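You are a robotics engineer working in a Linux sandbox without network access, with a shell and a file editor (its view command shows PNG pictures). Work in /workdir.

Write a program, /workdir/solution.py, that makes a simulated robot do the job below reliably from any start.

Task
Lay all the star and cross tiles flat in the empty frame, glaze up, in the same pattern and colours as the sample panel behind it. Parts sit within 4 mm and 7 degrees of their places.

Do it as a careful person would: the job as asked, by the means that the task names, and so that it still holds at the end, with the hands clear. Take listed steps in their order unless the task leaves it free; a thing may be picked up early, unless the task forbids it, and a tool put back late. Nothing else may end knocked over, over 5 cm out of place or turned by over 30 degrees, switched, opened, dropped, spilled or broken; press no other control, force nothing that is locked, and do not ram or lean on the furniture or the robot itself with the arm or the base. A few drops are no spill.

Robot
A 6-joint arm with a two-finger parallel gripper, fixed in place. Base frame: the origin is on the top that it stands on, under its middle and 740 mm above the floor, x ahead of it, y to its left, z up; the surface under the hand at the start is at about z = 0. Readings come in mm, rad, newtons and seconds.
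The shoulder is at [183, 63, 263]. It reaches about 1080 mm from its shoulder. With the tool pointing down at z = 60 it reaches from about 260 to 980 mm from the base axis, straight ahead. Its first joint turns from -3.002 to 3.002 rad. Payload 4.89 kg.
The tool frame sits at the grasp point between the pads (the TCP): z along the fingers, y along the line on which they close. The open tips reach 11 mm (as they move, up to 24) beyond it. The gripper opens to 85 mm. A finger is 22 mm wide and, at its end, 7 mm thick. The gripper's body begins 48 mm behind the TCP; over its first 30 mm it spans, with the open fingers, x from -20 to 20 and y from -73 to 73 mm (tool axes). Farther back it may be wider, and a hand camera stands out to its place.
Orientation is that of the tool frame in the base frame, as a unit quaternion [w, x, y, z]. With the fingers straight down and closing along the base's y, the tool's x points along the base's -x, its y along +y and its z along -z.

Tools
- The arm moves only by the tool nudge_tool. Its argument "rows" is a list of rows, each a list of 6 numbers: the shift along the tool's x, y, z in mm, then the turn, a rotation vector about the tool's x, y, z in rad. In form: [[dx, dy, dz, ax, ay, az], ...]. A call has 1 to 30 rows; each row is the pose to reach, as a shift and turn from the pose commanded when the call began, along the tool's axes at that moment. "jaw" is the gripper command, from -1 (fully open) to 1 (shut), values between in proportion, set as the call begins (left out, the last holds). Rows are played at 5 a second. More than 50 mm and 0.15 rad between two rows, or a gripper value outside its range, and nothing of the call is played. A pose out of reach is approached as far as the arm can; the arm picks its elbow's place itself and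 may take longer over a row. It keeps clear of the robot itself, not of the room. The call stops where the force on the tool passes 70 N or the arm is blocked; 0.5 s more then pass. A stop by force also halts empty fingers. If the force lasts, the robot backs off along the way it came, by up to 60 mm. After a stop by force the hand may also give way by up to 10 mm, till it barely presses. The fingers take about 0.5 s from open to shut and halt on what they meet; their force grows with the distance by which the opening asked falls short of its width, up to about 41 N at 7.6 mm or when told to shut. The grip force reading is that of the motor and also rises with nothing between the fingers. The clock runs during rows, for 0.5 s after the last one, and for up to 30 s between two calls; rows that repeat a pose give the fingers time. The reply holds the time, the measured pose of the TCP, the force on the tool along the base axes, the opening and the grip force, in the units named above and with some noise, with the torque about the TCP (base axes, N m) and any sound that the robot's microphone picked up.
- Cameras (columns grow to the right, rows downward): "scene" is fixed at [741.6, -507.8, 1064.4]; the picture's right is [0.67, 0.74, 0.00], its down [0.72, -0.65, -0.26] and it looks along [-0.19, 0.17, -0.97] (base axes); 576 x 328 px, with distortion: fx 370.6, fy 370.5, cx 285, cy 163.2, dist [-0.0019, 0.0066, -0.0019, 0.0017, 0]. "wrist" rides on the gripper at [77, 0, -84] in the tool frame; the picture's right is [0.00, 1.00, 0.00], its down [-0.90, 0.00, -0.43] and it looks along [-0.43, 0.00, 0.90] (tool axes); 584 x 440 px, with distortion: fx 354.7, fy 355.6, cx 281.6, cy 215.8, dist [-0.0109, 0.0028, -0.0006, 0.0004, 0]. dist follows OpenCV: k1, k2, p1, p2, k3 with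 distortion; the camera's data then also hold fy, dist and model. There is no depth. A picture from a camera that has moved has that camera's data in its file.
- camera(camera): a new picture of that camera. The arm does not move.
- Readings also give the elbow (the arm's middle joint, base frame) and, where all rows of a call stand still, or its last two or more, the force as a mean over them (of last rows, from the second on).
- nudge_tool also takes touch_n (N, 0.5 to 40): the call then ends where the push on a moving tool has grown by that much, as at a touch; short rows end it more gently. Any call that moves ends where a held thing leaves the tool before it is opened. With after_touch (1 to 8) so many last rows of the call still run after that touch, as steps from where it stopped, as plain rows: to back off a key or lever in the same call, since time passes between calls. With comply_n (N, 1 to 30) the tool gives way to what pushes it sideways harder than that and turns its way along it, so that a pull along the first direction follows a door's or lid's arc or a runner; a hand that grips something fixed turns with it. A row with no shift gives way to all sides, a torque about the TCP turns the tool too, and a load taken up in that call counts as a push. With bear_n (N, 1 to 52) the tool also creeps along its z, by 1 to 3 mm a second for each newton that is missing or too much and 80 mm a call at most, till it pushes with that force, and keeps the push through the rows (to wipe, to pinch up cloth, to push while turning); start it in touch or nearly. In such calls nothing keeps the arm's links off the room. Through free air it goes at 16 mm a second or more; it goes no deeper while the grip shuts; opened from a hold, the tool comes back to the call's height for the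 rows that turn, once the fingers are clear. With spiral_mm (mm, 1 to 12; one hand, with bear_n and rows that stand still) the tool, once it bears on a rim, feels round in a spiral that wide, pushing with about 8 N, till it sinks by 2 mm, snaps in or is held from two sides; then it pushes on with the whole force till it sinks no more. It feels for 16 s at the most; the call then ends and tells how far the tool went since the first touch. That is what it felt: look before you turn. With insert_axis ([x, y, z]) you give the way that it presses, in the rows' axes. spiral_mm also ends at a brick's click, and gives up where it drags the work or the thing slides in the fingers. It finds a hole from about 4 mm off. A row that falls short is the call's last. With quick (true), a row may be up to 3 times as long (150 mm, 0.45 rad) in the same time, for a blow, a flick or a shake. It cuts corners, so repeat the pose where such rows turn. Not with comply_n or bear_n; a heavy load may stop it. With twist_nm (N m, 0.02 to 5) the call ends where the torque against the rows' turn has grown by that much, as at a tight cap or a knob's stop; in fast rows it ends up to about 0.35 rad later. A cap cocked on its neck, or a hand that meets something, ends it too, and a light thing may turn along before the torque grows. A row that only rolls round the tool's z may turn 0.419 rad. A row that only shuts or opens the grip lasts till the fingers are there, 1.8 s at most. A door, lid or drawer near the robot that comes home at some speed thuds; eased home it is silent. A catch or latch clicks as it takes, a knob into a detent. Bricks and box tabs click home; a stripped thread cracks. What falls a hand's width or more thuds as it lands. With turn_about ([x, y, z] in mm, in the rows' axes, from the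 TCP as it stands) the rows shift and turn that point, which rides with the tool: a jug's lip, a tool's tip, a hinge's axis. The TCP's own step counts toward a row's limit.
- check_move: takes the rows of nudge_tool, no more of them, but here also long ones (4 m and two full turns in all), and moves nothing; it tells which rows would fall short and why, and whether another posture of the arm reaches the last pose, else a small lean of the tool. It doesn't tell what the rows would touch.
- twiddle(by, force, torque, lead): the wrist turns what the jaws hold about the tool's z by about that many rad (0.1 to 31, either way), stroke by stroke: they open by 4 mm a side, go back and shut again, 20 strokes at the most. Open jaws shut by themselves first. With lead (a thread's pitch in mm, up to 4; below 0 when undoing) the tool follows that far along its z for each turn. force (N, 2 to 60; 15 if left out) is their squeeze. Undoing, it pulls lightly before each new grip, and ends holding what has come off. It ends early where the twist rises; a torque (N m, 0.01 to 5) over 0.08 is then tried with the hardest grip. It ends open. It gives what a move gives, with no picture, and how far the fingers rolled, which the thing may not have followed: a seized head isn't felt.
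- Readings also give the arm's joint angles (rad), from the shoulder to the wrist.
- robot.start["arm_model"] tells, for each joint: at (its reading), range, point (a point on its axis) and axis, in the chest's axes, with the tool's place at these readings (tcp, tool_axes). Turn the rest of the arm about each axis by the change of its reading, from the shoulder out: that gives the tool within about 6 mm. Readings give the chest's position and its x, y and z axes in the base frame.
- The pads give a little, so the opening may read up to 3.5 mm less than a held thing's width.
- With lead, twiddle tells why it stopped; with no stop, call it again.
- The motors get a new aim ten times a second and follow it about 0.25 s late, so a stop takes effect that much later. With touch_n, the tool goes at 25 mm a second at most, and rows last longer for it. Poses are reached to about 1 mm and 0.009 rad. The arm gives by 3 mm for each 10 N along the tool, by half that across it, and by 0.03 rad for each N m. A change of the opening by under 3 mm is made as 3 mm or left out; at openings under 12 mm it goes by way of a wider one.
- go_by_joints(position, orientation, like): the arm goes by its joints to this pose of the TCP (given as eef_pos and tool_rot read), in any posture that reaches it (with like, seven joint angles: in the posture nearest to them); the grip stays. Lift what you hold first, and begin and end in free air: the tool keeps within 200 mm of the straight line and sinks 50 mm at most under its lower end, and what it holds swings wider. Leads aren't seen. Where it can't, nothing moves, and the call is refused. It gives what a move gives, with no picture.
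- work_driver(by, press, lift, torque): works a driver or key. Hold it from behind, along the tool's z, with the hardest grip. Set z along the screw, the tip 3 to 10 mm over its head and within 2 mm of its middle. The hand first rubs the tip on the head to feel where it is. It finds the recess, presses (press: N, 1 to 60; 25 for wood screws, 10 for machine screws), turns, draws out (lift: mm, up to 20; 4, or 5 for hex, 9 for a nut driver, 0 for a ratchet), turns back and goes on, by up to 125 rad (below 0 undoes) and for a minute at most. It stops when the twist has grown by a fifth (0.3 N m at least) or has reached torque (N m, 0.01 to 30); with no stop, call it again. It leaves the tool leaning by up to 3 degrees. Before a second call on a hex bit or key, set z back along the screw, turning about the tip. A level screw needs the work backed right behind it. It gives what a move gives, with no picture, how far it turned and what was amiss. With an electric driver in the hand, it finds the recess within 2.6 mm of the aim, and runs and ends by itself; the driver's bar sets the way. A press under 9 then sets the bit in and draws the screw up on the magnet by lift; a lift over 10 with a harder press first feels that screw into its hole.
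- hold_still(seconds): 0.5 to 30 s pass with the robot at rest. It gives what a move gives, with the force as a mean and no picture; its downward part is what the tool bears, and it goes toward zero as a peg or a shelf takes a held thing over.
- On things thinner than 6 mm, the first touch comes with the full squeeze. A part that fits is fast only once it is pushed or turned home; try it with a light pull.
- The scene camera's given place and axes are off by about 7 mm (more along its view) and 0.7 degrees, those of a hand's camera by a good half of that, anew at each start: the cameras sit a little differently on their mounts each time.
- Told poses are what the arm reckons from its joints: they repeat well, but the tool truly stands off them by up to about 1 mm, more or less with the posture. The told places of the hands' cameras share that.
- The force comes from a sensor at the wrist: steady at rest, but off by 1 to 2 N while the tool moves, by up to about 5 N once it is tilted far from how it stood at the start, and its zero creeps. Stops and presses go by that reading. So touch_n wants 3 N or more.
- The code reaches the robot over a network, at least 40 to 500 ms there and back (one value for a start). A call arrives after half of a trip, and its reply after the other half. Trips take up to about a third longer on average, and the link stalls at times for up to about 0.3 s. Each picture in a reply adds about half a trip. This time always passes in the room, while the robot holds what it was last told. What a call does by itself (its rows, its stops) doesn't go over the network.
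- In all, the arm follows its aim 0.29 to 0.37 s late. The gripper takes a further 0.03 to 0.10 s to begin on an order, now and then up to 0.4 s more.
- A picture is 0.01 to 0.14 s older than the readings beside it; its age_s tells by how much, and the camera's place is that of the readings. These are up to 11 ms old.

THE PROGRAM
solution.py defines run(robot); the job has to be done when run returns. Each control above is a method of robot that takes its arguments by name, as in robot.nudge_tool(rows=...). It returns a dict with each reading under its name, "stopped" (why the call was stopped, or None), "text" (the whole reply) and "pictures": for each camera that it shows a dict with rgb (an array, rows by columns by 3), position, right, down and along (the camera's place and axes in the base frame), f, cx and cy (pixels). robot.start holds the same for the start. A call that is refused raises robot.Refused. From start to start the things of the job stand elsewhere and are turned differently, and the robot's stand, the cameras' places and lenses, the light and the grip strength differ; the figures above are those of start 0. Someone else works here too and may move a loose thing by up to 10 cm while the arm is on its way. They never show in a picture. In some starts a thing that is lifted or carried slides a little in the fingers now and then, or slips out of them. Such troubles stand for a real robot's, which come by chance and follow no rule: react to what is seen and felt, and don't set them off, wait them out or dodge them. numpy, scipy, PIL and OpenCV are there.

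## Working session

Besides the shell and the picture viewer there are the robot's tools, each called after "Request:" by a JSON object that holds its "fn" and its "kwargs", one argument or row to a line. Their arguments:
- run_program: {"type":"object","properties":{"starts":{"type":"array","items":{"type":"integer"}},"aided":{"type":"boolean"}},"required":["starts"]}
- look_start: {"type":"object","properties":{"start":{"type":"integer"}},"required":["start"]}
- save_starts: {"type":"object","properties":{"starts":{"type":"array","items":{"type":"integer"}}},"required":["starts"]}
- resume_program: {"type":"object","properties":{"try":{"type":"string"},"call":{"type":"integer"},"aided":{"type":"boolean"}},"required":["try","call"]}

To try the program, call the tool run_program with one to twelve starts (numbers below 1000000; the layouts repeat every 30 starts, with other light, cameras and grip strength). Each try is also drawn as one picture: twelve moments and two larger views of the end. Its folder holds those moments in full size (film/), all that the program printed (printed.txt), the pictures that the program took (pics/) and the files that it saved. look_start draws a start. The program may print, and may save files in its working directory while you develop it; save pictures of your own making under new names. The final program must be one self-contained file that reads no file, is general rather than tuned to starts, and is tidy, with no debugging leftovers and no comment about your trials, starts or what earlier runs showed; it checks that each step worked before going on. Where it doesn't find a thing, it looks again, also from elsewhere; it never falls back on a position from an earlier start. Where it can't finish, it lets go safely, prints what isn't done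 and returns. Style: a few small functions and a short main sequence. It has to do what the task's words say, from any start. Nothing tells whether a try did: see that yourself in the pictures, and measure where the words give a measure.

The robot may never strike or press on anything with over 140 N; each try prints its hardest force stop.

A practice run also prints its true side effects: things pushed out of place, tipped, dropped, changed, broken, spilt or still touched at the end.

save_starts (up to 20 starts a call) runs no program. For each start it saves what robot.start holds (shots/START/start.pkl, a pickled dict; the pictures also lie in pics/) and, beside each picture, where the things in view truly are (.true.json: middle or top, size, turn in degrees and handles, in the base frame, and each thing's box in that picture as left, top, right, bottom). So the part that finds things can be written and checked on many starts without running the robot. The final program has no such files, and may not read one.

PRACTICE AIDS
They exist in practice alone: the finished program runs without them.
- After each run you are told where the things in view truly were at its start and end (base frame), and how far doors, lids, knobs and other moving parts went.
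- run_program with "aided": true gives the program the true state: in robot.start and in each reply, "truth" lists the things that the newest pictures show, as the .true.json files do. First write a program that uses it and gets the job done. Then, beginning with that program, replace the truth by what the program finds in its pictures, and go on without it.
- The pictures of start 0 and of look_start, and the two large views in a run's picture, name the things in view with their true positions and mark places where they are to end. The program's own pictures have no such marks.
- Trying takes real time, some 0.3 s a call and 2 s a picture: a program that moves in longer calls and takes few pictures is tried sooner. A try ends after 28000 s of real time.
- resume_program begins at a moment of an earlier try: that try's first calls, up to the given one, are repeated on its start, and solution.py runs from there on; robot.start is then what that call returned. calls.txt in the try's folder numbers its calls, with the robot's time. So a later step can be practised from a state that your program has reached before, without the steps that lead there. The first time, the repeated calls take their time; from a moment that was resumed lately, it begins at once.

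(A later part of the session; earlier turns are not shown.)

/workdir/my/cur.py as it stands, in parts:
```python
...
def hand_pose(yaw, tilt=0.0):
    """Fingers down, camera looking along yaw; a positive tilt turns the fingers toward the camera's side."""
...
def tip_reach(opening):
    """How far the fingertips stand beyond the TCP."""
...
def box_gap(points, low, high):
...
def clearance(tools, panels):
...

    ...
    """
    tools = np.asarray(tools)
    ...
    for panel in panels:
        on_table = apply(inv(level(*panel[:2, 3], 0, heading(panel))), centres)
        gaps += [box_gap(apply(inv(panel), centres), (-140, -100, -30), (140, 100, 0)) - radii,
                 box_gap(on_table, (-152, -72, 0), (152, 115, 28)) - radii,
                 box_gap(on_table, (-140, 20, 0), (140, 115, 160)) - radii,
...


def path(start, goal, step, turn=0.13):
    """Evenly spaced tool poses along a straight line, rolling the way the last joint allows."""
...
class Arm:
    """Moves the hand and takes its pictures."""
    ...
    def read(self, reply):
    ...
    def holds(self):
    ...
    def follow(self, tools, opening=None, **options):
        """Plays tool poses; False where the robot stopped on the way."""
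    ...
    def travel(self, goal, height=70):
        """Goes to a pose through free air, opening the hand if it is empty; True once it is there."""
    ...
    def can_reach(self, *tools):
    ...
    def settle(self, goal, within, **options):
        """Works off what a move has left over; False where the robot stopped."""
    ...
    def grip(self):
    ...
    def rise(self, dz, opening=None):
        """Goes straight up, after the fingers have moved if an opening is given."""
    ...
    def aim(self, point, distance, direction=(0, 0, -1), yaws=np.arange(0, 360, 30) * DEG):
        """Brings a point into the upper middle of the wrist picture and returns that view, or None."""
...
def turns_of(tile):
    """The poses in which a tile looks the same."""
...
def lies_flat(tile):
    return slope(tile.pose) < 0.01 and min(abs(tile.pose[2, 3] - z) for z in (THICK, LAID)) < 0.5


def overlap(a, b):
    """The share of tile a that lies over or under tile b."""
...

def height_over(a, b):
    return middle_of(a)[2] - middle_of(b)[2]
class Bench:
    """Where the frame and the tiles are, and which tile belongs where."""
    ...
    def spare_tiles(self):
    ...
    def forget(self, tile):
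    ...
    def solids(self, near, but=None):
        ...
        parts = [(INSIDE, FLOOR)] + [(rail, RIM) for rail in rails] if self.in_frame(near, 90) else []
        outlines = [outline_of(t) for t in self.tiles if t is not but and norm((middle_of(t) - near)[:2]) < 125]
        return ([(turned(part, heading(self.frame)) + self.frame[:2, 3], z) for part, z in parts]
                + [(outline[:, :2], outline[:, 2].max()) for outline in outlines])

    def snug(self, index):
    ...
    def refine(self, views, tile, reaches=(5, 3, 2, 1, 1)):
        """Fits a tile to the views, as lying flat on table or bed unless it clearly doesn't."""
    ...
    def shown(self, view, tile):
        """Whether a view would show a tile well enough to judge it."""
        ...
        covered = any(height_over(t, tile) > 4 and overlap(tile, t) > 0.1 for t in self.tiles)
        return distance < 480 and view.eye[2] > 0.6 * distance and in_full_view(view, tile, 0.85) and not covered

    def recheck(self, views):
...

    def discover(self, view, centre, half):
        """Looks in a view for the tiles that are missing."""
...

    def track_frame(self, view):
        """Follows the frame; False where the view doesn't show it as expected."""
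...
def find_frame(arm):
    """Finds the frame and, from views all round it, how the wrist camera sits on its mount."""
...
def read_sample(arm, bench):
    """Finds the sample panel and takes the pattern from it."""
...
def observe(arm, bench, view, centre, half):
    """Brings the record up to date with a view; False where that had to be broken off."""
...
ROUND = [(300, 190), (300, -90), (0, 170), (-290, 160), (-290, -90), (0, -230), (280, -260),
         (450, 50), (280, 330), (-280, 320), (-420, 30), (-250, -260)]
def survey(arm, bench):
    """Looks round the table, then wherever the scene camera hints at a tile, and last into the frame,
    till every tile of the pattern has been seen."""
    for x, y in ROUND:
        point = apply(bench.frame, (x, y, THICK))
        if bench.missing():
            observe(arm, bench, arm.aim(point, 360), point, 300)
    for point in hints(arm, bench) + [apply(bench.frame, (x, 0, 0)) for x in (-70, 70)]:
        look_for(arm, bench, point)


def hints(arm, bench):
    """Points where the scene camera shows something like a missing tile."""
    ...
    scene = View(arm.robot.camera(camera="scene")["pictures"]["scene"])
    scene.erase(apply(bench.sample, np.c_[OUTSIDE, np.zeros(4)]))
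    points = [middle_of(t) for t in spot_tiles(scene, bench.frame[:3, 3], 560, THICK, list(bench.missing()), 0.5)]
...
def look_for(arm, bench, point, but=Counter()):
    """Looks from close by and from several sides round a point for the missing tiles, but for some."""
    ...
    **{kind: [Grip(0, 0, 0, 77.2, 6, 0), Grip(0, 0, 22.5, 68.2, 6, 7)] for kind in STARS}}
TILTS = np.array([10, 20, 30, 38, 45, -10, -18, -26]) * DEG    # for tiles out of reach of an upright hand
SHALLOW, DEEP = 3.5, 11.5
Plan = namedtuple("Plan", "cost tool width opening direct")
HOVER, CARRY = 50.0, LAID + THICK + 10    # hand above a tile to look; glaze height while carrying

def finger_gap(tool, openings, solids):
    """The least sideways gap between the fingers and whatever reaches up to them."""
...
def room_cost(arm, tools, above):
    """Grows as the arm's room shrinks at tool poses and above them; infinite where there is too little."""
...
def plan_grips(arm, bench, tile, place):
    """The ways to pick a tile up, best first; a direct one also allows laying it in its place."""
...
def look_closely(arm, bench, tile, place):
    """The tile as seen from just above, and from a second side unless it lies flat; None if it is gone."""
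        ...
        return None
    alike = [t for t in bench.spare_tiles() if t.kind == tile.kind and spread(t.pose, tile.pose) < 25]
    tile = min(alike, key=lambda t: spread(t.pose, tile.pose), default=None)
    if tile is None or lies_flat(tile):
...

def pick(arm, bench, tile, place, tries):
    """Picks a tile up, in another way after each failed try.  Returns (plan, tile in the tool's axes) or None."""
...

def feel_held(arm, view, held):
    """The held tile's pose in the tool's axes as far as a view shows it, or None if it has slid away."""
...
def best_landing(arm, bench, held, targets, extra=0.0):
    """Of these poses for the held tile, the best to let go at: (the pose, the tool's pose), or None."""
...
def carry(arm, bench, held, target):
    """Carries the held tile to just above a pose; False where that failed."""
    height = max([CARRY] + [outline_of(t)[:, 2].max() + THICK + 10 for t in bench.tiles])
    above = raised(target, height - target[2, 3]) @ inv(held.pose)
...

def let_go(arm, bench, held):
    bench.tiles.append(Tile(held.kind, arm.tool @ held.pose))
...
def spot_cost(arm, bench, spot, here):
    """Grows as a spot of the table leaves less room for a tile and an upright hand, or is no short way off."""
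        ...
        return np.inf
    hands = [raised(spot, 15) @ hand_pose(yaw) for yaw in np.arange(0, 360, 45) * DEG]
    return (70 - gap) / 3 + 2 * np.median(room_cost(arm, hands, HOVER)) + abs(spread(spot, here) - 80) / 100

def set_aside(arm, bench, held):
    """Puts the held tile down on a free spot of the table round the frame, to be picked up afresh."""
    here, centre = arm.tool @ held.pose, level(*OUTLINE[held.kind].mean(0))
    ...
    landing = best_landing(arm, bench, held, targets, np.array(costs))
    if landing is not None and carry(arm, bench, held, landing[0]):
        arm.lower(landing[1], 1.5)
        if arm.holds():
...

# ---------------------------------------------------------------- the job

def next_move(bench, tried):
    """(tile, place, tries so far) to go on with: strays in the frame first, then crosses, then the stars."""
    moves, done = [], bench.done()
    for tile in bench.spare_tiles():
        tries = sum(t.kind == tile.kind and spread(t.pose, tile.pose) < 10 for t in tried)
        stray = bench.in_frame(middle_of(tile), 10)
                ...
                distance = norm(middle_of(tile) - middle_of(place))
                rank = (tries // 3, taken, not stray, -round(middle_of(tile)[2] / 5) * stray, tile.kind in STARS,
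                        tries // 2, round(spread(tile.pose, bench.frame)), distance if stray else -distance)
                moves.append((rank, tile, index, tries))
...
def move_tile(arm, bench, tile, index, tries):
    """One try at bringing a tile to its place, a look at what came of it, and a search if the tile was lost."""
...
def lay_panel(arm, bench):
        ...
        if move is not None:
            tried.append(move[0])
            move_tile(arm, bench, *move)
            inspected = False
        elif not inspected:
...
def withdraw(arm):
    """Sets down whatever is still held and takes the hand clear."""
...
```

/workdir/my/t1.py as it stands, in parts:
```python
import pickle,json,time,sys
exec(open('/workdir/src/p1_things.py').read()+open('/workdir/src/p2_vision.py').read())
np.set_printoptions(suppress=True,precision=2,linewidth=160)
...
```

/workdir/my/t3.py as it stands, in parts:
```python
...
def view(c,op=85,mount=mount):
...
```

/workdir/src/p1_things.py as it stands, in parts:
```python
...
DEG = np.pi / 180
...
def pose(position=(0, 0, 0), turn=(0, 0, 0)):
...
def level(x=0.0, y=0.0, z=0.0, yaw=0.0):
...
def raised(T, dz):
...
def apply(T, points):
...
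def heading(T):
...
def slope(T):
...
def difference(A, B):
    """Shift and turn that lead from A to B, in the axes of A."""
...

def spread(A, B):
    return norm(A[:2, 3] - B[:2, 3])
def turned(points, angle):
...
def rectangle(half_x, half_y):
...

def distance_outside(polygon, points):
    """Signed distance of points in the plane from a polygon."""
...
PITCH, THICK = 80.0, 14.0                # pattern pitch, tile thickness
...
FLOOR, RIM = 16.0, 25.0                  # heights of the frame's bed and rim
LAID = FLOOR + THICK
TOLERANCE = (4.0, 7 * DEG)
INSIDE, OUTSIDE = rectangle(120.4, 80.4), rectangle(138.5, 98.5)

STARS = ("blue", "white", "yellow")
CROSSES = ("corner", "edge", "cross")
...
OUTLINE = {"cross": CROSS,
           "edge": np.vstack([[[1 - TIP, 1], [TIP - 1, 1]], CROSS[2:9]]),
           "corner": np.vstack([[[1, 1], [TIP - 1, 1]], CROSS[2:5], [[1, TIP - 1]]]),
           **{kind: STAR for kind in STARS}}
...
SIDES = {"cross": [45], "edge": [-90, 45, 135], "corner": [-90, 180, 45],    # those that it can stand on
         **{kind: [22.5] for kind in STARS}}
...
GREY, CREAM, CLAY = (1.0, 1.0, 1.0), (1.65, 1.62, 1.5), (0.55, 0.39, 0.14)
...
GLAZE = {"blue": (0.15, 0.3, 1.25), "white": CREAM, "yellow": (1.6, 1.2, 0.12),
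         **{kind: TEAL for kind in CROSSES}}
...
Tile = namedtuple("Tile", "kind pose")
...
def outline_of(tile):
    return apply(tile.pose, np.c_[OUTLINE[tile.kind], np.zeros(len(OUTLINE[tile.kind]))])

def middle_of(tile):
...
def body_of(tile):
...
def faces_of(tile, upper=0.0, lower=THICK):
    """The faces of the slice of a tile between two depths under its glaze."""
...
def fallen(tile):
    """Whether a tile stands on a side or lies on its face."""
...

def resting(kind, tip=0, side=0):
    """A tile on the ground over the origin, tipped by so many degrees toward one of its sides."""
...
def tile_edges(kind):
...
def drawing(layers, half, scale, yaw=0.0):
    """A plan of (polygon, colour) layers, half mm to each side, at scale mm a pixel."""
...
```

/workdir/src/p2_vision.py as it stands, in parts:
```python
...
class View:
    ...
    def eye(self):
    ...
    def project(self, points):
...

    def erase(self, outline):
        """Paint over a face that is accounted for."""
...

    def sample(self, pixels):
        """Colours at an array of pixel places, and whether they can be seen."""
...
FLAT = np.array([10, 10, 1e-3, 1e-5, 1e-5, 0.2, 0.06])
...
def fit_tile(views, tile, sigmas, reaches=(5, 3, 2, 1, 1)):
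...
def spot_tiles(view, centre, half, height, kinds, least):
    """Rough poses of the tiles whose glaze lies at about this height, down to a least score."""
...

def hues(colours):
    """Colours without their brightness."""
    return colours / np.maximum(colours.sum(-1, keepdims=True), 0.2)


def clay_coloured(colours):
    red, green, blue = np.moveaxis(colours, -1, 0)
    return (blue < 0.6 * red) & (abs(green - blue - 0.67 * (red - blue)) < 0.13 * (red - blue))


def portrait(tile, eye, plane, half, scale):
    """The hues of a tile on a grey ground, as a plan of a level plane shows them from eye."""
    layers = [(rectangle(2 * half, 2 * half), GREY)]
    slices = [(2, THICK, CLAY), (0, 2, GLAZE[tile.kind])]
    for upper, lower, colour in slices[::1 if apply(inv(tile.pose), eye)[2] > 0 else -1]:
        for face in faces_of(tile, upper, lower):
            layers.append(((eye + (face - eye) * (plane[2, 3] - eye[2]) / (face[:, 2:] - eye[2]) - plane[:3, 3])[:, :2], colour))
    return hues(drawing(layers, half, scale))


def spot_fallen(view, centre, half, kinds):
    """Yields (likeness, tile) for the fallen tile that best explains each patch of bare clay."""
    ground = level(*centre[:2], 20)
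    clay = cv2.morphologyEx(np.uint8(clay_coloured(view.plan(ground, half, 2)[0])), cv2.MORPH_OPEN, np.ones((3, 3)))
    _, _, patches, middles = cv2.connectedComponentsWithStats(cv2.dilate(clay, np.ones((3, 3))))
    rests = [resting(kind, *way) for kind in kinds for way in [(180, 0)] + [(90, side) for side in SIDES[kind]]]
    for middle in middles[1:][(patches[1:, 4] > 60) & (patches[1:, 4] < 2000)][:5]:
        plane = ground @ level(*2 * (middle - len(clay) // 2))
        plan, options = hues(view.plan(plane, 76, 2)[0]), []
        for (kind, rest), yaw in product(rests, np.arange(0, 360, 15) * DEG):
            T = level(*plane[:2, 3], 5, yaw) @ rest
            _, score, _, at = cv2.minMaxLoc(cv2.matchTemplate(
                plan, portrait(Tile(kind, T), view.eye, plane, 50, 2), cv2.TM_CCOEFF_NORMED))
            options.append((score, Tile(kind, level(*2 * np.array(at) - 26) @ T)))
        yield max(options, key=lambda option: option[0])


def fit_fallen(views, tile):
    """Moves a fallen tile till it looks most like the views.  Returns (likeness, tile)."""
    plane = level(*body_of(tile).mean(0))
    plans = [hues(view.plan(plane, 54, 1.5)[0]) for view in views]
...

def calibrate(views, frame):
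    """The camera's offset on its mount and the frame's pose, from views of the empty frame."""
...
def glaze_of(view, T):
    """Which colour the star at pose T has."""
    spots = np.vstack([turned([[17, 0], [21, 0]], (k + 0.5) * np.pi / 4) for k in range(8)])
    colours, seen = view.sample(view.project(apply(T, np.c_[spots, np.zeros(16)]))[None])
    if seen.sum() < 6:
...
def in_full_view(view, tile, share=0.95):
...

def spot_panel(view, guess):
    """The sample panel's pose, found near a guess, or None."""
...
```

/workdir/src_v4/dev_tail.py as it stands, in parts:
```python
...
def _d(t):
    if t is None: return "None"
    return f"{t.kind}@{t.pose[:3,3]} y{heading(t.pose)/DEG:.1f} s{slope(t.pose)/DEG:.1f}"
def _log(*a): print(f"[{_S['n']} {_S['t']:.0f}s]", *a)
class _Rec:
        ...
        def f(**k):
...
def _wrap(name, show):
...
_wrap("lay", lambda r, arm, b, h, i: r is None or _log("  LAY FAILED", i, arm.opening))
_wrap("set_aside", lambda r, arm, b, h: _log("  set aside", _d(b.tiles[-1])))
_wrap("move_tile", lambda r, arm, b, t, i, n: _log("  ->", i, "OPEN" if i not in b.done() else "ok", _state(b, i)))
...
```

```bash
cd /workdir && python3 - <<'EOF'
def sub(s, old, new, count=1):
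    assert s.count(old) >= 1, old
    return s.replace(old, new) if count == 0 else s.replace(old, new, count)

p='src/p1_things.py'; s=open(p).read()
s=sub(s,'''INSIDE, OUTSIDE = rectangle(120.4, 80.4), rectangle(138.5, 98.5)
''','''INSIDE, OUTSIDE = rectangle(120.4, 80.4), rectangle(138.5, 98.5)
FOOT = rectangle(152, 94) + [0, 22]      # the foot of the sample's stand, round the point under the sample
''')
s=sub(s,'''def distance_outside(''','''def lifted(polygon, z=0.0):
    return np.c_[polygon, np.full(len(polygon), z)]


def distance_outside(''')
s=sub(s,"apply(tile.pose, np.c_[OUTLINE[tile.kind], np.zeros(len(OUTLINE[tile.kind]))])","apply(tile.pose, lifted(OUTLINE[tile.kind]))")
s=sub(s,'''def spread(A, B):''','''def beneath(T):
    return level(*T[:2, 3], 0, heading(T))


def spread(A, B):''')
s=sub(s,'''def resting(kind''','''def footprint(tile):
    """What a tile covers from above, and its height."""
    body = body_of(tile)
    cover = cv2.convexHull(np.float32(body[:, :2]))[:, 0] if fallen(tile) else outline_of(tile)[:, :2]
    return cover, body[:, 2].max()


def resting(kind''')
open(p,'w').write(s)

p='src/p2_vision.py'; s=open(p).read()
s=sub(s,s[s.index('    def erase(self, outline):'):s.index('    def sample(self')],'''    def erase(self, faces, where=True):
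        """Paints over faces that are accounted for."""
        covered = np.zeros_like(self.clear)
        for face in faces:
            corners = [np.int32(np.round(self.project(face)))]
            cv2.polylines(cv2.fillPoly(covered, corners, 1), corners, True, 1, 3)
        self.rgb[(covered > 0) & where] = GREY

''')
s=sub(s,"apply(T, np.c_[spots, np.zeros(16)])","apply(T, lifted(spots))")
new='''def hues(colours):
    """Colours without their brightness."""
    return colours / np.maximum(colours.sum(-1, keepdims=True), 0.2)


def browns(colours):
    """Where colours are those of wood, and where those of bare clay."""
    red, green, blue = np.moveaxis(colours, -1, 0)
    yellowness = (green - blue) / np.maximum(red - blue, 0.01)
    return (blue < 0.9 * red) & (yellowness < 0.54), (blue < 0.6 * red) & (abs(yellowness - 0.67) < 0.13)


def portrait(tile, eye, plane, half, scale):
    """The hues of a tile on a grey ground, as a plan of a level plane shows them from eye."""
    layers = [(rectangle(2 * half, 2 * half), GREY)]
    slices = [(2, THICK, CLAY), (0, 2, GLAZE[tile.kind])]
    for upper, lower, colour in slices if apply(inv(tile.pose), eye)[2] > 0 else slices[::-1]:
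        for face in faces_of(tile, upper, lower):
            shadow = eye + (face - eye) * (plane[2, 3] - eye[2]) / (face[:, 2:] - eye[2])
            layers.append((shadow[:, :2] - plane[:2, 3], colour))
    return hues(drawing(layers, half, scale))


def likeness(view, tile):
    """How well a tile's portrait correlates with a view."""
    plane = level(*body_of(tile).mean(0))
    seen, drawn = hues(view.plan(plane, 48, 1.5)[0]), portrait(tile, view.eye, plane, 48, 1.5)
    return cv2.matchTemplate(seen, drawn, cv2.TM_CCOEFF_NORMED)[0, 0]


def spot_fallen(view, centre, half, kinds):
    """For each patch of bare clay round a point, the fallen tile that looks most like it."""
    ground, square = level(*centre[:2], 20), np.ones((3, 3))
    clay = np.uint8(browns(view.plan(ground, half, 2)[0])[1])
    _, _, patches, middles = cv2.connectedComponentsWithStats(cv2.dilate(cv2.erode(clay, square), square, iterations=2))
    rests = [resting(kind, *way) for kind in kinds for way in [(180, 0)] + [(90, side) for side in SIDES[kind]]]
    for k in [k for k in np.argsort(-patches[:, cv2.CC_STAT_AREA]) if 60 < patches[k, cv2.CC_STAT_AREA] < 2000][:4]:
        plane = ground @ level(*2 * (middles[k] - len(clay) // 2))
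        plan, options = hues(view.plan(plane, 74, 2)[0]), []
        for rest, yaw in product(rests, np.arange(0, 360, 15) * DEG):
            tile = Tile(rest.kind, level(*plane[:2, 3], 5, yaw) @ rest.pose)
            scores = cv2.matchTemplate(plan, portrait(tile, view.eye, plane, 48, 2), cv2.TM_CCOEFF_NORMED)
            _, score, _, at = cv2.minMaxLoc(scores)
            options.append((score, Tile(tile.kind, level(*2 * (np.array(at) - len(scores) // 2)) @ tile.pose)))
        yield max(options, key=lambda option: option[0])[1]


def fit_fallen(views, tile):
    """Moves a fallen tile till it looks most like the views.  Returns it and its likeness."""
    centre = level(*body_of(tile).mean(0))

    def moved(x):
        return Tile(tile.kind, centre @ pose(x[:3], x[3:] / 25) @ inv(centre) @ tile.pose)

    def misfit(x):
        return 0.002 * norm(x[3:5]) - np.mean([likeness(view, moved(x)) for view in views])

    x = np.zeros(6)
    for step in (8, 3):
        x = minimize(misfit, x, method="Nelder-Mead", options={"initial_simplex": x + step * np.eye(7, 6), "maxfev": 150}).x
    return moved(x), -misfit(x)


'''
s=sub(s,s[s.index('def hues(colours):'):s.index('def calibrate(views, frame):')],'')
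s=sub(s,'def spot_panel(view, guess):',new+'def spot_panel(view, guess):')
open(p,'w').write(s)

p='src/p3_arm.py'; s=open(p).read()
s=sub(s,"apply(inv(level(*panel[:2, 3], 0, heading(panel))), centres)","apply(inv(beneath(panel)), centres)")
s=sub(s,"box_gap(on_table, (-152, -72, 0), (152, 115, 28))","box_gap(on_table, (*FOOT[0], 0), (*FOOT[2], 28))")
open(p,'w').write(s)

p='src/p4_job.py'; s=open(p).read()
s=sub(s,"    return slope(tile.pose) < 0.01 and min(","    return tile.pose[2, 2] > np.cos(0.01) and min(")
s=sub(s,'''        outlines = [outline_of(t) for t in self.tiles if t is not but and norm((middle_of(t) - near)[:2]) < 125]
        return ([(turned(part, heading(self.frame)) + self.frame[:2, 3], z) for part, z in parts]
                + [(outline[:, :2], outline[:, 2].max()) for outline in outlines])
''','''        return ([(turned(part, heading(self.frame)) + self.frame[:2, 3], z) for part, z in parts]
                + [footprint(t) for t in self.tiles if t is not but and norm((middle_of(t) - near)[:2]) < 125])
''')
s=sub(s,'''        return distance < 480 and view.eye[2] > 0.6 * distance and in_full_view(view, tile, 0.85) and not covered
''','''        return (distance < 480 and view.eye[2] > 0.6 * distance and in_full_view(view, tile, 0.85)
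                and not covered and not fallen(tile))
''')
s=sub(s,s[s.index('    def discover(self'):s.index('    def track_frame(')],'''    def unexplained(self, view, bodies):
        """A view with the known tiles and the sample painted over; with bodies, also their sides and all wood."""
        rest = deepcopy(view)
        rest.erase([apply(self.sample, lifted(OUTSIDE))])
        for tile in self.tiles:
            if not self.shown(view, tile) or fit_tile([view], tile, FLAT, (3, 1))[1] > 0.85:
                rest.erase(faces_of(tile) if bodies else [outline_of(tile)])
        if bodies:
            wood = browns(cv2.blur(view.rgb, (3, 3)))[0]
            rest.erase([apply(beneath(self.sample), lifted(FOOT, z)) for z in (0, 14, 28)])
            rest.erase([apply(self.frame, lifted(OUTSIDE, z)) for z in (0, RIM / 2, RIM)], wood)
        return rest

    def discover(self, view, centre, half):
        """Looks in a view for the tiles that are missing; from close by, also for fallen ones."""
        if not self.missing():
            return
        kinds, close = list(self.missing()), norm(view.eye - centre) < 320
        rest, bare = self.unexplained(view, False), self.unexplained(view, True)
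        down = [t for t in spot_fallen(bare, centre, half, kinds) if likeness(bare, t) > 0.7] if close else []
        fits = [self.refine([rest], rough) for height in (THICK, LAID + THICK / 2)
                for rough in spot_tiles(rest, centre, half, height, kinds, 0.3 if close else 0.5)]
        fits.sort(key=lambda f: -f[1] ** 2 * len(tile_edges(f[0].kind).points) ** 0.3 * (1 + 0.2 * lies_flat(f[0])))
        for tile, _ in fits:
            if self.plausible(rest, tile) and (lies_flat(tile) or not any(same_spot(tile, t) for t in down)):
                rest.erase([outline_of(tile)])
                down = [t for t in down if not same_spot(tile, t)]
                if in_full_view(view, tile) and self.missing()[tile.kind]:
                    self.tiles.append(tile)
        for tile in down:
            if in_full_view(view, tile) and self.missing()[tile.kind]:
                self.tiles.append(tile)

    def plausible(self, view, tile):
        """Whether a view bears a tile out, at a place where one can lie."""
        middle = middle_of(tile)
        return (fit_tile([view], tile, FLAT / 10, (1,))[1] > (0.7 if lies_flat(tile) else 0.62)
                and (lies_flat(tile) or (THICK - 3 < middle[2] < LAID + 30 and norm(view.eye - middle) < 320))
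                and (tile.kind not in STARS or glaze_of(view, tile.pose) == tile.kind) and not fallen(tile)
                and not any(abs(height_over(tile, t)) < 4 and overlap(tile, t) > 0.2 for t in self.tiles))

''')
s=sub(s,'''def height_over(a, b):''','''def same_spot(a, b):
    return norm((middle_of(a) - middle_of(b))[:2]) < 30


def height_over(a, b):''')
s=sub(s,"    scene.erase(apply(bench.sample, np.c_[OUTSIDE, np.zeros(4)]))","    scene.erase([apply(bench.sample, lifted(OUTSIDE))])")
s=sub(s,'''    """Looks round the table, then wherever the scene camera hints at a tile, and last into the frame,
    till every tile of the pattern has been seen."""
    for x, y in ROUND:
        point = apply(bench.frame, (x, y, THICK))
        if bench.missing():
            observe(arm, bench, arm.aim(point, 360), point, 300)
    for point in hints(arm, bench) + [apply(bench.frame, (x, 0, 0)) for x in (-70, 70)]:
        look_for(arm, bench, point)
''','''    """Looks round the table, then closely where the scene camera hints at a tile, in the frame and all round,
    till every tile of the pattern has been seen."""
    points = list(apply(bench.frame, lifted([(-70, 0), (70, 0)] + ROUND, THICK)))
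    for point in points[2:]:
        if bench.missing():
            observe(arm, bench, arm.aim(point, 360), point, 300)
    for point in hints(arm, bench) + points:
        look_for(arm, bench, point)
''')
s=sub(s,"TILTS = np.array([10, 20, 30, 38, 45, -10, -18, -26]) * DEG    # for tiles out of reach of an upright hand","TILTS = np.array([10, 20, 30, 38, 45, -10, -18, -26, -33]) * DEG    # for where an upright hand won't do")
s=sub(s,'''    alike = [t for t in bench.spare_tiles() if t.kind == tile.kind and spread(t.pose, tile.pose) < 25]
''','''    alike = [t for t in bench.spare_tiles() if t.kind == tile.kind and spread(t.pose, tile.pose) < 25 and not fallen(t)]
''')
s=sub(s,s[s.index('def pick(arm'):s.index('def feel_held(')],'''def grasp(arm, plans, tries):
    """Shuts the fingers on a tile, by another plan after each failed try.  Returns the plan, or None."""
    for plan in (plans[2 * tries:] + plans[:2 * tries])[:12]:
        above, off = raised(plan.tool, 20), difference(arm.tool, plan.tool)
        if (norm(off[3:]) > 0.3 or spread(arm.tool, above) > 30) and not arm.travel(raised(plan.tool, HOVER)):
            continue
        if not arm.can_reach(above, plan.tool):
            continue
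        arm.follow(path(arm.tool, above, 15) + [above] * 2, plan.opening)
        if arm.settle(above, 1.2) and arm.lower(plan.tool, 0.9):
            arm.grip()
            if -4.5 < arm.opening - plan.width < (3 if plan.direct else 9):
                return plan
        arm.rise(HOVER, plan.opening)
        break
    return None


def pick(arm, bench, tile, place, tries):
    """Picks a tile up.  Returns (plan, tile in the tool's axes), or None."""
    tile = look_closely(arm, bench, tile, place)
    plan = tile and grasp(arm, plan_grips(arm, bench, tile, place), tries)
    if plan is None:
        return None
    bench.forget(tile)
    return plan, Tile(tile.kind, inv(arm.tool) @ tile.pose)


''')
s=sub(s,s[s.index('    height = max([CARRY]'):s.index('def let_go(')],'''    top = max([LAID] + [footprint(tile)[1] for tile in bench.tiles])
    above = raised(target, top + 10 - body_of(Tile(held.kind, target))[:, 2].min()) @ inv(held.pose)
    return arm.travel(above, above[2, 3] + 40 * max(slope(target), slope(arm.tool @ held.pose))) and arm.holds()


''')
s=sub(s,"HOVER, CARRY = 50.0, LAID + THICK + 10    # hand above a tile to look; glaze height while carrying","HOVER = 50.0    # how far above its grip the hand looks at a tile")
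s=sub(s,s[s.index('def set_aside('):s.index('    if landing is not None and carry(arm, bench, held, landing[0]):\n        arm.lower(landing[1], 1.5)')],'''def set_aside(arm, bench, held, rests):
    """Puts the held tile down on a free spot of the table round the frame, resting in one of these ways."""
    here = arm.tool @ held.pose
    spots = [bench.frame @ level(x, y) for x in range(-330, 331, 30) for y in range(-230, 171, 30)]
    spots = sorted(((spot_cost(arm, bench, T, here), T) for T in spots), key=lambda spot: spot[0])[:40]
    costs, targets = zip(*((cost, T @ level(yaw=yaw) @ rest)
                           for (cost, T), yaw, rest in product(spots, np.arange(0, 360, 30) * DEG, rests)))
    landing = best_landing(arm, bench, held, targets, np.array(costs))
''')
s=sub(s,"hands = [raised(spot, 15) @ hand_pose(yaw)","hands = [raised(spot, 30) @ hand_pose(yaw)")
s=sub(s,'''# ---------------------------------------------------------------- the job
''','''# ---------------------------------------------------------------- righting a fallen tile

def measure_fallen(arm, bench, tile):
    """A fallen tile as seen from two sides, or None if it isn't there."""
    point, across = body_of(tile).mean(0), tile.pose[:3, 2 if slope(tile.pose) > 0.8 else 0]
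    views = [arm.aim(point, 210, lean * across - [0, 0, 1]) for lean in (0.4, -0.4)]
    views = [bench.unexplained(view, True) for view in views if view is not None]
    roughs = [t for view in views for t in spot_fallen(view, point, 70, [tile.kind]) if same_spot(t, tile)]
    tile, quality = max((fit_fallen(views, t) for t in roughs), key=lambda option: option[1], default=(None, 0))
    return tile if quality > 0.68 and fallen(tile) and -8 < body_of(tile)[:, 2].min() < LAID + 8 else None


def topple(arm, bench, tile, tries):
    """Pushes a standing tile over onto its back with the shut fingers, rising as it tips."""
    outline, away = outline_of(tile), np.arctan2(-tile.pose[1, 2], -tile.pose[0, 2])
    top = outline[:, 2].max()
    face = level(*outline[outline[:, 2] > top - 12, :2].mean(0), top - 10, away)
    solids, options = bench.solids(face[:3, 3]), []
    for quarter, tilt in product(range(4), [0, *TILTS]):
        hand = hand_pose(quarter * np.pi / 2, tilt) @ level(z=-tip_reach(0))
        start, end = face @ level(-21, 0, -3) @ hand, face @ level(21, 0, 6) @ hand
        tight = max(4 - min(finger_gap(T, [0], solids) for T in (start, end)), 0)
        options.append((room_cost(arm, [start, end], HOVER).max() + 8 * abs(tilt) + 3 * tight, start, end))
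    options = sorted((option for option in options if option[0] < np.inf), key=lambda option: option[0])
    for _, start, end in (options[tries:] + options[:tries])[:6]:
        if arm.travel(raised(start, HOVER), 100) and arm.can_reach(start, end):
            arm.grip()
            if arm.lower(start, 1.5):
                arm.follow(path(arm.tool, end, 4), touch_n=5)
            arm.rise(HOVER)
            return


def stand_up(arm, bench, tile, tries):
    """Takes a tile that lies on its face with a slanted hand and sets it down on a side.

    Where there is no room for that, it only moves the tile to a better spot.
    """
    mirror = (0.5 ** 0.5, 0.5 ** 0.5, 0) if tile.kind == "corner" else (0, 1, 0)
    twin = Tile(tile.kind, tile.pose @ pose((0, 0, -THICK), np.pi * np.array(mirror)))
    sides = [T for side in SIDES[tile.kind] for T in turns_of(resting(tile.kind, 90, side))]

    def sides_for(plan):
        """Those that can go down with the pads level and the camera on top of the hand."""
        rises = [(side @ inv(tile.pose) @ plan.tool)[2] for side in sides]
        return [side for side, (x, y, z, _) in zip(sides, rises) if x > 0 and abs(y) < 0.1 and z < -0.42]

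    plans = plan_grips(arm, bench, twin, twin)
    plan = grasp(arm, [plan for plan in plans if sides_for(plan) and tries % 2 == 0] + plans, tries // 2)
    if plan is not None:
        held = Tile(tile.kind, inv(arm.tool) @ tile.pose)
        set_aside(arm, bench, held, sides_for(plan) or [resting(tile.kind, 180).pose])
        arm.rise(HOVER)


def turn_tile(arm, bench, tile, tries):
    """Brings a fallen tile a quarter turn nearer to lying glaze up, and looks what came of it."""
    missing, point = bench.missing(), middle_of(tile)
    bench.forget(tile)
    tile = measure_fallen(arm, bench, tile)
    if tile is not None:
        (topple if slope(tile.pose) > 0.8 else stand_up)(arm, bench, tile, tries)
        point = arm.tool[:3, 3]
    look_for(arm, bench, point, missing)


# ---------------------------------------------------------------- the job
''')
s=sub(s,"            set_aside(arm, bench, held)\n","            set_aside(arm, bench, held, [resting(held.kind).pose])\n")
s=sub(s,'''to go on with: strays in the frame first, then crosses, then the stars."""''','''to go on with: fallen tiles, strays in the frame, crosses, and last stars."""''')
s=sub(s,'''                rank = (tries // 3, taken, not stray, -round(middle_of(tile)[2] / 5) * stray, tile.kind in STARS,
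                        tries // 2, round(spread(tile.pose, bench.frame)), distance if stray else -distance)''','''                rank = (tries // 3, not fallen(tile), taken, not stray, -round(middle_of(tile)[2] / 5) * stray,
                        tile.kind in STARS, tries // 2, round(spread(tile.pose, bench.frame)),
                        distance if stray else -distance)''')
s=sub(s,'''            tried.append(move[0])
            move_tile(arm, bench, *move)
''','''            tile, index, tries = move
            tried.append(tile)
            if fallen(tile):
                turn_tile(arm, bench, tile, tries)
            else:
                move_tile(arm, bench, tile, index, tries)
''')
s=sub(s,"tries = sum(t.kind == tile.kind and spread(t.pose, tile.pose) < 10 for t in tried)","tries = sum(t.kind == tile.kind and spread(t.pose, tile.pose) < 10 and fallen(t) == fallen(tile) for t in tried)")
open(p,'w').write(s)

p='src/dev_tail.py'; s=open(p).read()
s=sub(s,'''    return f"{t.kind}@{t.pose[:3,3]} y{heading(t.pose)/DEG:.1f} s{slope(t.pose)/DEG:.1f}"''','''    if fallen(t): return f"{t.kind}@@{body_of(t).mean(0)} low{body_of(t)[:,2].min():.1f} tip{np.arccos(np.clip(t.pose[2,2],-1,1))/DEG:.0f} down{np.arctan2(-t.pose[2,1],-t.pose[2,0])/DEG:.0f} n{np.arctan2(t.pose[1,2],t.pose[0,2])/DEG:.0f}"
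    return f"{t.kind}@{t.pose[:3,3]} y{heading(t.pose)/DEG:.1f} s{slope(t.pose)/DEG:.1f}"''')
s=sub(s,'lambda r, arm, b, h: _log("  set aside", _d(b.tiles[-1])))','''lambda r, arm, b, h, rests: _log("  set aside", _d(b.tiles[-1])))
_wrap("fit_fallen", lambda r, v, t: _log("    fit", _d(r[0]), round(float(r[1]), 2)))
_wrap("measure_fallen", lambda r, arm, b, t: _log("FALLEN", _d(t), "->", _d(r)))''')
open(p,'w').write(s)
EOF
cat > src/dev_fall.py <<'EOF'

# ======== development only: stands tiles up and lays them on their faces, to practise the righting
def _upset(arm, bench, tile, side, over):
    tile = look_closely(arm, bench, tile, tile)
    if tile is None: return
    sides = [T for s in ([side] if side is not None else SIDES[tile.kind]) for T in turns_of(resting(tile.kind, 90, s))]
    def sides_for(plan):
        rises = [(s @ inv(tile.pose) @ plan.tool)[2] for s in sides]
        return [s for s, (x, y, z, _) in zip(sides, rises) if x > 0 and abs(y) < 0.1 and z < -0.42]
    plan = grasp(arm, [p for p in plan_grips(arm, bench, tile, tile) if sides_for(p)], 0)
    if plan is None: return _log("no upset grasp", _d(tile))
    bench.forget(tile)
    set_aside(arm, bench, Tile(tile.kind, inv(arm.tool) @ tile.pose), sides_for(plan)); arm.rise(HOVER)
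    up = bench.tiles.pop()
    if over:
        mirror = (0.5 ** 0.5, 0.5 ** 0.5, 0) if tile.kind == "corner" else (0, 1, 0)
        topple(arm, bench, Tile(up.kind, up.pose @ pose((0, 0, -THICK), np.pi * np.array(mirror))), 0)
    _log("UPSET", _d(up), "over" if over else "")
    look_for(arm, bench, middle_of(up))

def _run(robot):
    arm = Arm(robot); bench = Bench(find_frame(arm)); read_sample(arm, bench); survey(arm, bench)
    for kind, over in _CASES:
        tile = min((t for t in bench.tiles if t.kind == kind and lies_flat(t)), key=lambda t: abs(norm(t.pose[:2, 3]) - 600))
        _upset(arm, bench, tile, None, over)
        for n in range(5):
            down = [t for t in bench.tiles if fallen(t)]
            if not down: break
            turn_tile(arm, bench, down[0], n // 2)
        _log("RESULT", kind, over, dict(bench.missing()), [_d(t) for t in bench.tiles if not lies_flat(t)])
        if bench.missing(): survey(arm, bench)
    withdraw(arm)
EOF
cat > build.sh <<'EOF'
#!/bin/bash
cd /workdir/src
cat p1_things.py p2_vision.py p3_arm.py p4_job.py > /workdir/solution.py
[ "$1" = final ] || cat dev_tail.py >> /workdir/solution.py
[ "$1" = drop ] && (echo "_SEED = ${2:-0}"; cat dev_drop.py) >> /workdir/solution.py
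[ "$1" = fall ] && (echo "_CASES = $2"; cat dev_fall.py) >> /workdir/solution.py
true
EOF
./build.sh final && cp solution.py my/cur.py && python3 -m pyflakes solution.py 2>&1 | head; ./build.sh fall '[("edge",0),("corner",0),("edge",1),("corner",1),("cross",1),("blue",1)]'; python3 -c "import ast;ast.parse(open('solution.py').read())"
```

```text
python3.13: No module named pyflakes
```

Request:
{"fn": "run_program", "kwargs": {
  "starts": [8]
}}

```text
start 8: the program ran to its end; ended at 1016 s after 659 calls; force stops 0; side effects: none; picture: runs/016_start8/film.png
truly, at the start (base frame, mm): tile frame middle [478.0, 210.0, 13.0], turned -1.0 degrees; corner tile middle [345.0, 407.0, 7.0], turned 26.0 degrees; corner tile middle [424.0, 395.0, 7.0], turned 47.0 degrees; corner tile middle [523.0, 377.0, 7.0], turned -64.0 degrees; corner tile middle [593.0, 357.0, 7.0], turned -6.0 degrees; edge tile middle [698.0, 264.0, 7.0], turned 10.0 degrees; edge tile middle [680.0, 341.0, 7.0], turned 1.0 degrees; edge tile middle [668.0, 437.0, 7.0], turned 40.0 degrees; edge tile middle [840.0, 233.0, 7.0], turned 2.0 degrees; edge tile middle [805.0, 311.0, 7.0], turned -17.0 degrees; edge tile middle [824.0, 445.0, 7.0], turned -23.0 degrees; white star tile middle [110.0, 259.0, 7.0], turned 2.0 degrees; yellow star tile middle [344.0, 32.0, 7.0], turned 1.0 degrees; blue star tile middle [263.0, 366.0, 7.0], turned 0.0 degrees; blue star tile middle [234.0, 118.0, 7.0], turned 29.0 degrees; yellow star tile middle [155.0, 465.0, 7.0], turned 3.0 degrees
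truly, at the end (base frame, mm): tile frame middle [478.0, 210.0, 13.0], turned -1.0 degrees; corner tile middle [345.0, 407.0, 7.0], turned 26.0 degrees; corner tile middle [424.0, 395.0, 7.0], turned 47.0 degrees; corner tile middle [493.0, 15.0, 7.0], turned -127.0 degrees; corner tile middle [593.0, 357.0, 7.0], turned -6.0 degrees; edge tile middle [594.0, 2.0, 7.0], turned -2.0 degrees; edge tile middle [680.0, 341.0, 7.0], turned 1.0 degrees; edge tile middle [668.0, 437.0, 7.0], turned 40.0 degrees; edge tile middle [840.0, 233.0, 7.0], turned 2.0 degrees; edge tile middle [805.0, 311.0, 7.0], turned -17.0 degrees; edge tile middle [824.0, 445.0, 7.0], turned -23.0 degrees; white star tile middle [110.0, 259.0, 7.0], turned 2.0 degrees; yellow star tile middle [344.0, 32.0, 7.0], turned 1.0 degrees; blue star tile middle [242.0, 375.0, 7.0], turned -2.0 degrees; blue star tile middle [234.0, 118.0, 7.0], turned 29.0 degrees; yellow star tile middle [155.0, 465.0, 7.0], turned 3.0 degrees
} -> {'cross': 1, 'blue': 1} ['corner@[335.9 381.6  14. ] y26.2 s0.0', 'yellow@[154.8 465.2  14. ] y2.6 s0.0', 'white@[222.9 237.7  14. ] y26.0 s0.0']
[518 815s] RESULT blue 1 {'cross': 1, 'blue': 1} []
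[553 875s] LOOK_FOR [408.3 211.8  14. ] {'cross': 1, 'blue': 1} -> {'cross': 1, 'blue': 1} []
[561 885s] LOOK_FOR [548.3 208.4  14. ] {'cross': 1, 'blue': 1} -> {'cross': 1, 'blue': 1} ['corner@[572.  339.5  14. ] y-5.7 s0.0']
[569 894s] LOOK_FOR [782.8 392.8  14. ] {'cross': 1, 'blue': 1} -> {'cross': 1, 'blue': 1} ['edge@[680.6 422.3  14. ] y40.6 s0.0', 'edge@[679.5 321.6  14. ] y1.0 s0.0', 'edge@[798.6 292.1  14. ] y-17.2 s0.0', 'edge@[816.6 427.   14. ] y-22.8 s0.0']
[577 906s] LOOK_FOR [776.  112.8  14. ] {'cross': 1, 'blue': 1} -> {'cross': 1, 'blue': 1} ['cross@[812.6  77.9  14. ] y4.6 s0.0', 'edge@[840.7 213.7  14. ] y2.4 s0.0', 'edge@[751.4 231.9  14. ] y-146.0 s0.0']
[585 916s] LOOK_FOR [482.4 380.   14. ] {'cross': 1, 'blue': 1} -> {'cross': 1, 'blue': 1} ['corner@[572.  339.5  14. ] y-5.7 s0.0', 'corner@[335.9 381.6  14. ] y26.2 s0.0', 'corner@[424.2 368.4  14. ] y46.6 s0.0']
[593 927s] LOOK_FOR [192.2 377.   14. ] {'cross': 1, 'blue': 1} -> {'cross': 1} ['corner@[335.9 381.6  14. ] y26.2 s0.0', 'yellow@[154.7 465.3  14. ] y2.6 s0.0', 'white@[222.9 237.7  14. ] y26.0 s0.0', 'white@[109.8 259.4  14. ] y2.0 s0.0', 'blue@@[239.8 375.5  12. ] low5.0 tip180 down-0 n0']
[601 939s] LOOK_FOR [186.2 127.1  14. ] {'cross': 1} -> {'cross': 1} ['white@[223.1 237.6  14. ] y26.0 s0.0', 'blue@[233.5 118.   14. ] y29.3 s0.0']
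[609 948s] LOOK_FOR [472.7 -19.9  14. ] {'cross': 1} -> {'cross': 1} ['yellow@[344.1  31.4  14. ] y1.0 s0.0', 'corner@[488.5  42.1  14. ] y-126.5 s0.0']
[617 958s] LOOK_FOR [751.9 -56.6  14. ] {'cross': 1} -> {'cross': 1} ['cross@[812.6  77.9  14. ] y4.6 s0.0']
[625 968s] LOOK_FOR [929.4 249.2  14. ] {'cross': 1} -> {'cross': 1} ['edge@[798.6 292.1  14. ] y-17.2 s0.0', 'edge@[840.8 213.8  14. ] y2.4 s0.0']
[633 976s] LOOK_FOR [766.2 533.2  14. ] {'cross': 1} -> {'cross': 1} ['edge@[680.6 422.3  14. ] y40.6 s0.0', 'edge@[816.6 427.   14. ] y-22.8 s0.0']
[641 989s] LOOK_FOR [206.1 536.7  14. ] {'cross': 1} -> {'cross': 1} ['yellow@[154.9 465.4  14. ] y2.6 s0.0']
[649 1000s] LOOK_FOR [ 59.1 250.2  14. ] {'cross': 1} -> {'cross': 1} ['white@[110.  259.2  14. ] y2.0 s0.0']
[658 1014s] LOOK_FOR [222.1 -43.8  14. ] {'cross': 1} -> {'cross': 1} ['yellow@[344.1  31.4  14. ] y1.0 s0.0']
[658 1014s] survey 17 {'cross': 1}
[659 1016s] real 765 cpu 84
```

```bash
cd /workdir && grep -vE "^\[(5[2-9]|6)[0-9]+ " runs/016_start8/printed.txt | sed -E "s/'[a-z]+@\[[^]]*\] y[-0-9.]* s0\.0',? ?//g; s/; the commanded pose.*\] \[/ [/" | cut -c1-230
```

```text
[8 15s] calib [ 2.3  2.4  4.  -5.5  1.8 -1.3] [478.3 210.    0. ] -1.38 0.99 4
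[11 22s] sample [ -6.3 318.9 132.   62.1   0.6   1.3] ['white', 'yellow', 'blue', 'blue', 'yellow', 'white']
[24 49s] survey 18 {}
[35 78s]   set aside edge@@[684.3  34.5  15.9] low1.3 tip90 down-90 n-61
[36 80s] UPSET edge@@[684.3  34.5  15.9] low1.3 tip90 down-90 n-61 
[38 82s] LOOK_FOR [687.6  28.3  15.9] {'edge': 1} -> {} ['edge@@[687.7  35.7  19.5] low5.0 tip90 down-90 n-60']
[42 87s]     fit edge@@[684.9  34.4  14.7] low-0.0 tip91 down-90 n-62 0.92
[42 87s]     fit edge@@[685.1  34.6  14.7] low-0.3 tip90 down-91 n-62 0.92
[42 87s] FALLEN edge@@[687.7  35.7  19.5] low5.0 tip90 down-90 n-60 -> edge@@[685.1  34.6  14.7] low-0.3 tip90 down-91 n-62
[51 110s] LOOK_FOR [678.   47.2 107.7] {'edge': 1} -> {} []
[51 110s] RESULT edge 0 {} []
[72 153s]     fit corner@@[504.5  39.3  14.2] low0.2 tip91 down180 n56 0.93
[72 153s] FALLEN corner@@[501.1  38.2  18.8] low5.0 tip90 down180 n60 -> corner@@[504.5  39.3  14.2] low0.2 tip91 down180 n56
[81 175s] LOOK_FOR [489.1  32.9 107.1] {'corner': 1} -> {} []
[81 175s] RESULT corner 0 {} []
[93 209s]   set aside edge@@[653.1 -24.1  15.9] low1.3 tip90 down-90 n-91
[100 224s] UPSET edge@@[653.1 -24.1  15.9] low1.3 tip90 down-90 n-91 over
[108 233s] LOOK_FOR [652.9 -31.1  15.9] {'edge': 1} -> {} ['edge@@[652.3 -41.   12. ] low5.0 tip180 down-0 n180']
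[112 238s] FALLEN edge@@[652.3 -41.   12. ] low5.0 tip180 down-0 n180 -> None
[118 244s] LOOK_FOR [652.3 -41.    5. ] {'edge': 1} -> {} ['edge@@[653.5 -44.1  12. ] low5.0 tip180 down-0 n180']
[122 248s]     fit edge@@[651.9 -45.6   3.8] low-4.2 tip178 down-42 n-140 0.94
[122 248s] FALLEN edge@@[653.5 -44.1  12. ] low5.0 tip180 down-0 n180 -> edge@@[651.9 -45.6   3.8] low-4.2 tip178 down-42 n-140
[130 268s]   set aside edge@@[594.    6.9   7.3] low0.3 tip180 down-78 n-104
[135 273s] FALLEN edge@@[594.    6.9   7.3] low0.3 tip180 down-78 n-104 -> None
[141 278s] LOOK_FOR [594.    6.9   0.3] {'edge': 1} -> {} ['edge@@[595.6   8.4  12. ] low5.0 tip180 down-0 n180']
[145 282s] FALLEN edge@@[595.6   8.4  12. ] low5.0 tip180 down-0 n180 -> None
[153 291s] LOOK_FOR [595.6   8.4   5. ] {'edge': 1} -> {} ['edge@@[593.7  11.   12. ] low5.0 tip180 down-0 n180']
[157 295s] FALLEN edge@@[593.7  11.   12. ] low5.0 tip180 down-0 n180 -> None
[165 304s] LOOK_FOR [593.7  11.    5. ] {'edge': 1} -> {} ['edge@@[593.7  11.1  12. ] low5.0 tip180 down-0 n180']
[165 304s] RESULT edge 1 {} ['edge@@[593.7  11.1  12. ] low5.0 tip180 down-0 n180']
[167 309s] no upset grasp corner@[424.  368.3  14. ] y46.7 s0.0
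[171 315s] FALLEN edge@@[593.7  11.1  12. ] low5.0 tip180 down-0 n180 -> None
[179 322s] LOOK_FOR [593.7  11.1   5. ] {'edge': 1} -> {'edge': 1} []
[179 322s] RESULT corner 1 {'edge': 1} []
[204 368s] HINTS [array([189.6,  80.4,  14. ])]
[212 380s] LOOK_FOR [189.6  80.4  14. ] {'edge': 1} -> {'edge': 1} []
[220 392s] LOOK_FOR [408.4 211.7  14. ] {'edge': 1} -> {'edge': 1} []
[228 402s] LOOK_FOR [548.3 208.3  14. ] {'edge': 1} -> {'edge': 1} []
[236 411s] LOOK_FOR [782.8 392.7  14. ] {'edge': 1} -> {'edge': 1} []
[244 422s] LOOK_FOR [776.1 112.8  14. ] {'edge': 1} -> {'edge': 1} []
[252 431s] LOOK_FOR [482.4 379.9  14. ] {'edge': 1} -> {'edge': 1} []
[260 443s] LOOK_FOR [192.3 376.9  14. ] {'edge': 1} -> {'edge': 1} []
[268 456s] LOOK_FOR [186.3 127.   14. ] {'edge': 1} -> {'edge': 1} []
[276 466s] LOOK_FOR [472.8 -19.9  14. ] {'edge': 1} -> {'edge': 1} []
[284 476s] LOOK_FOR [752.  -56.7  14. ] {'edge': 1} -> {'edge': 1} []
[292 486s] LOOK_FOR [929.4 249.2  14. ] {'edge': 1} -> {'edge': 1} []
[300 495s] LOOK_FOR [766.2 533.2  14. ] {'edge': 1} -> {'edge': 1} []
[308 507s] LOOK_FOR [206.1 536.6  14. ] {'edge': 1} -> {'edge': 1} []
[316 518s] LOOK_FOR [ 59.2 250.1  14. ] {'edge': 1} -> {'edge': 1} []
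[325 533s] LOOK_FOR [222.2 -43.9  14. ] {'edge': 1} -> {'edge': 1} []
[325 533s] survey 17 {'edge': 1}
[327 537s] CLOSE cross@[693.7 162.   14. ] y30.6 s0.0 -> None
[327 537s] RESULT cross 1 {'cross': 1} []
[362 599s] LOOK_FOR [408.1 211.4  14. ] {'cross': 1} -> {'cross': 1} []
[370 608s] LOOK_FOR [548.1 208.1  14. ] {'cross': 1} -> {'cross': 1} []
[378 617s] LOOK_FOR [782.6 392.5  14. ] {'cross': 1} -> {'cross': 1} []
[386 626s] LOOK_FOR [775.9 112.6  14. ] {'cross': 1} -> {'cross': 1} []
[394 636s] LOOK_FOR [482.2 379.7  14. ] {'cross': 1} -> {'cross': 1} []
[402 647s] LOOK_FOR [192.1 376.7  14. ] {'cross': 1} -> {'cross': 1} []
[410 659s] LOOK_FOR [186.  126.8  14. ] {'cross': 1} -> {'cross': 1} []
[418 669s] LOOK_FOR [472.6 -20.2  14. ] {'cross': 1} -> {'cross': 1} []
[426 678s] LOOK_FOR [751.8 -56.9  14. ] {'cross': 1} -> {'cross': 1} []
[434 686s] LOOK_FOR [929.2 248.9  14. ] {'cross': 1} -> {'cross': 1} []
[442 694s] LOOK_FOR [766.  532.9  14. ] {'cross': 1} -> {'cross': 1} []
[450 705s] LOOK_FOR [205.9 536.4  14. ] {'cross': 1} -> {'cross': 1} []
[458 716s] LOOK_FOR [ 59.  249.9  14. ] {'cross': 1} -> {'cross': 1} []
[467 730s] LOOK_FOR [221.9 -44.1  14. ] {'cross': 1} -> {'cross': 1} []
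[467 730s] survey 17 {'cross': 1}
[478 755s]   set aside blue@@[181.3 346.8  36.2] low0.5 tip90 down67 n119
[485 770s] UPSET blue@@[181.3 346.8  36.2] low0.5 tip90 down67 n119 over
[493 779s] LOOK_FOR [178.  352.9  36.3] {'cross': 1, 'blue': 1} -> {'cross': 1} ['blue@@[168.7 382.6  12. ] low5.0 tip180 down-0 n0']
[497 783s]     fit blue@@[160.4 386.2   5.1] low-5.7 tip174 down-149 n155 0.9
[497 783s] FALLEN blue@@[168.7 382.6  12. ] low5.0 tip180 down-0 n0 -> blue@@[160.4 386.2   5.1] low-5.7 tip174 down-149 n155
[505 802s]   set aside blue@@[241.6 376.    8.4] low1.3 tip180 down101 n-103
[510 807s] FALLEN blue@@[241.6 376.    8.4] low1.3 tip180 down101 n-103 -> None
[518 815s] LOOK_FOR [241.6 375.9   1.4] {'blue': 1} -> {'cross': 1, 'blue': 1} []
[518 815s] RESULT blue 1 {'cross': 1, 'blue': 1} []
```

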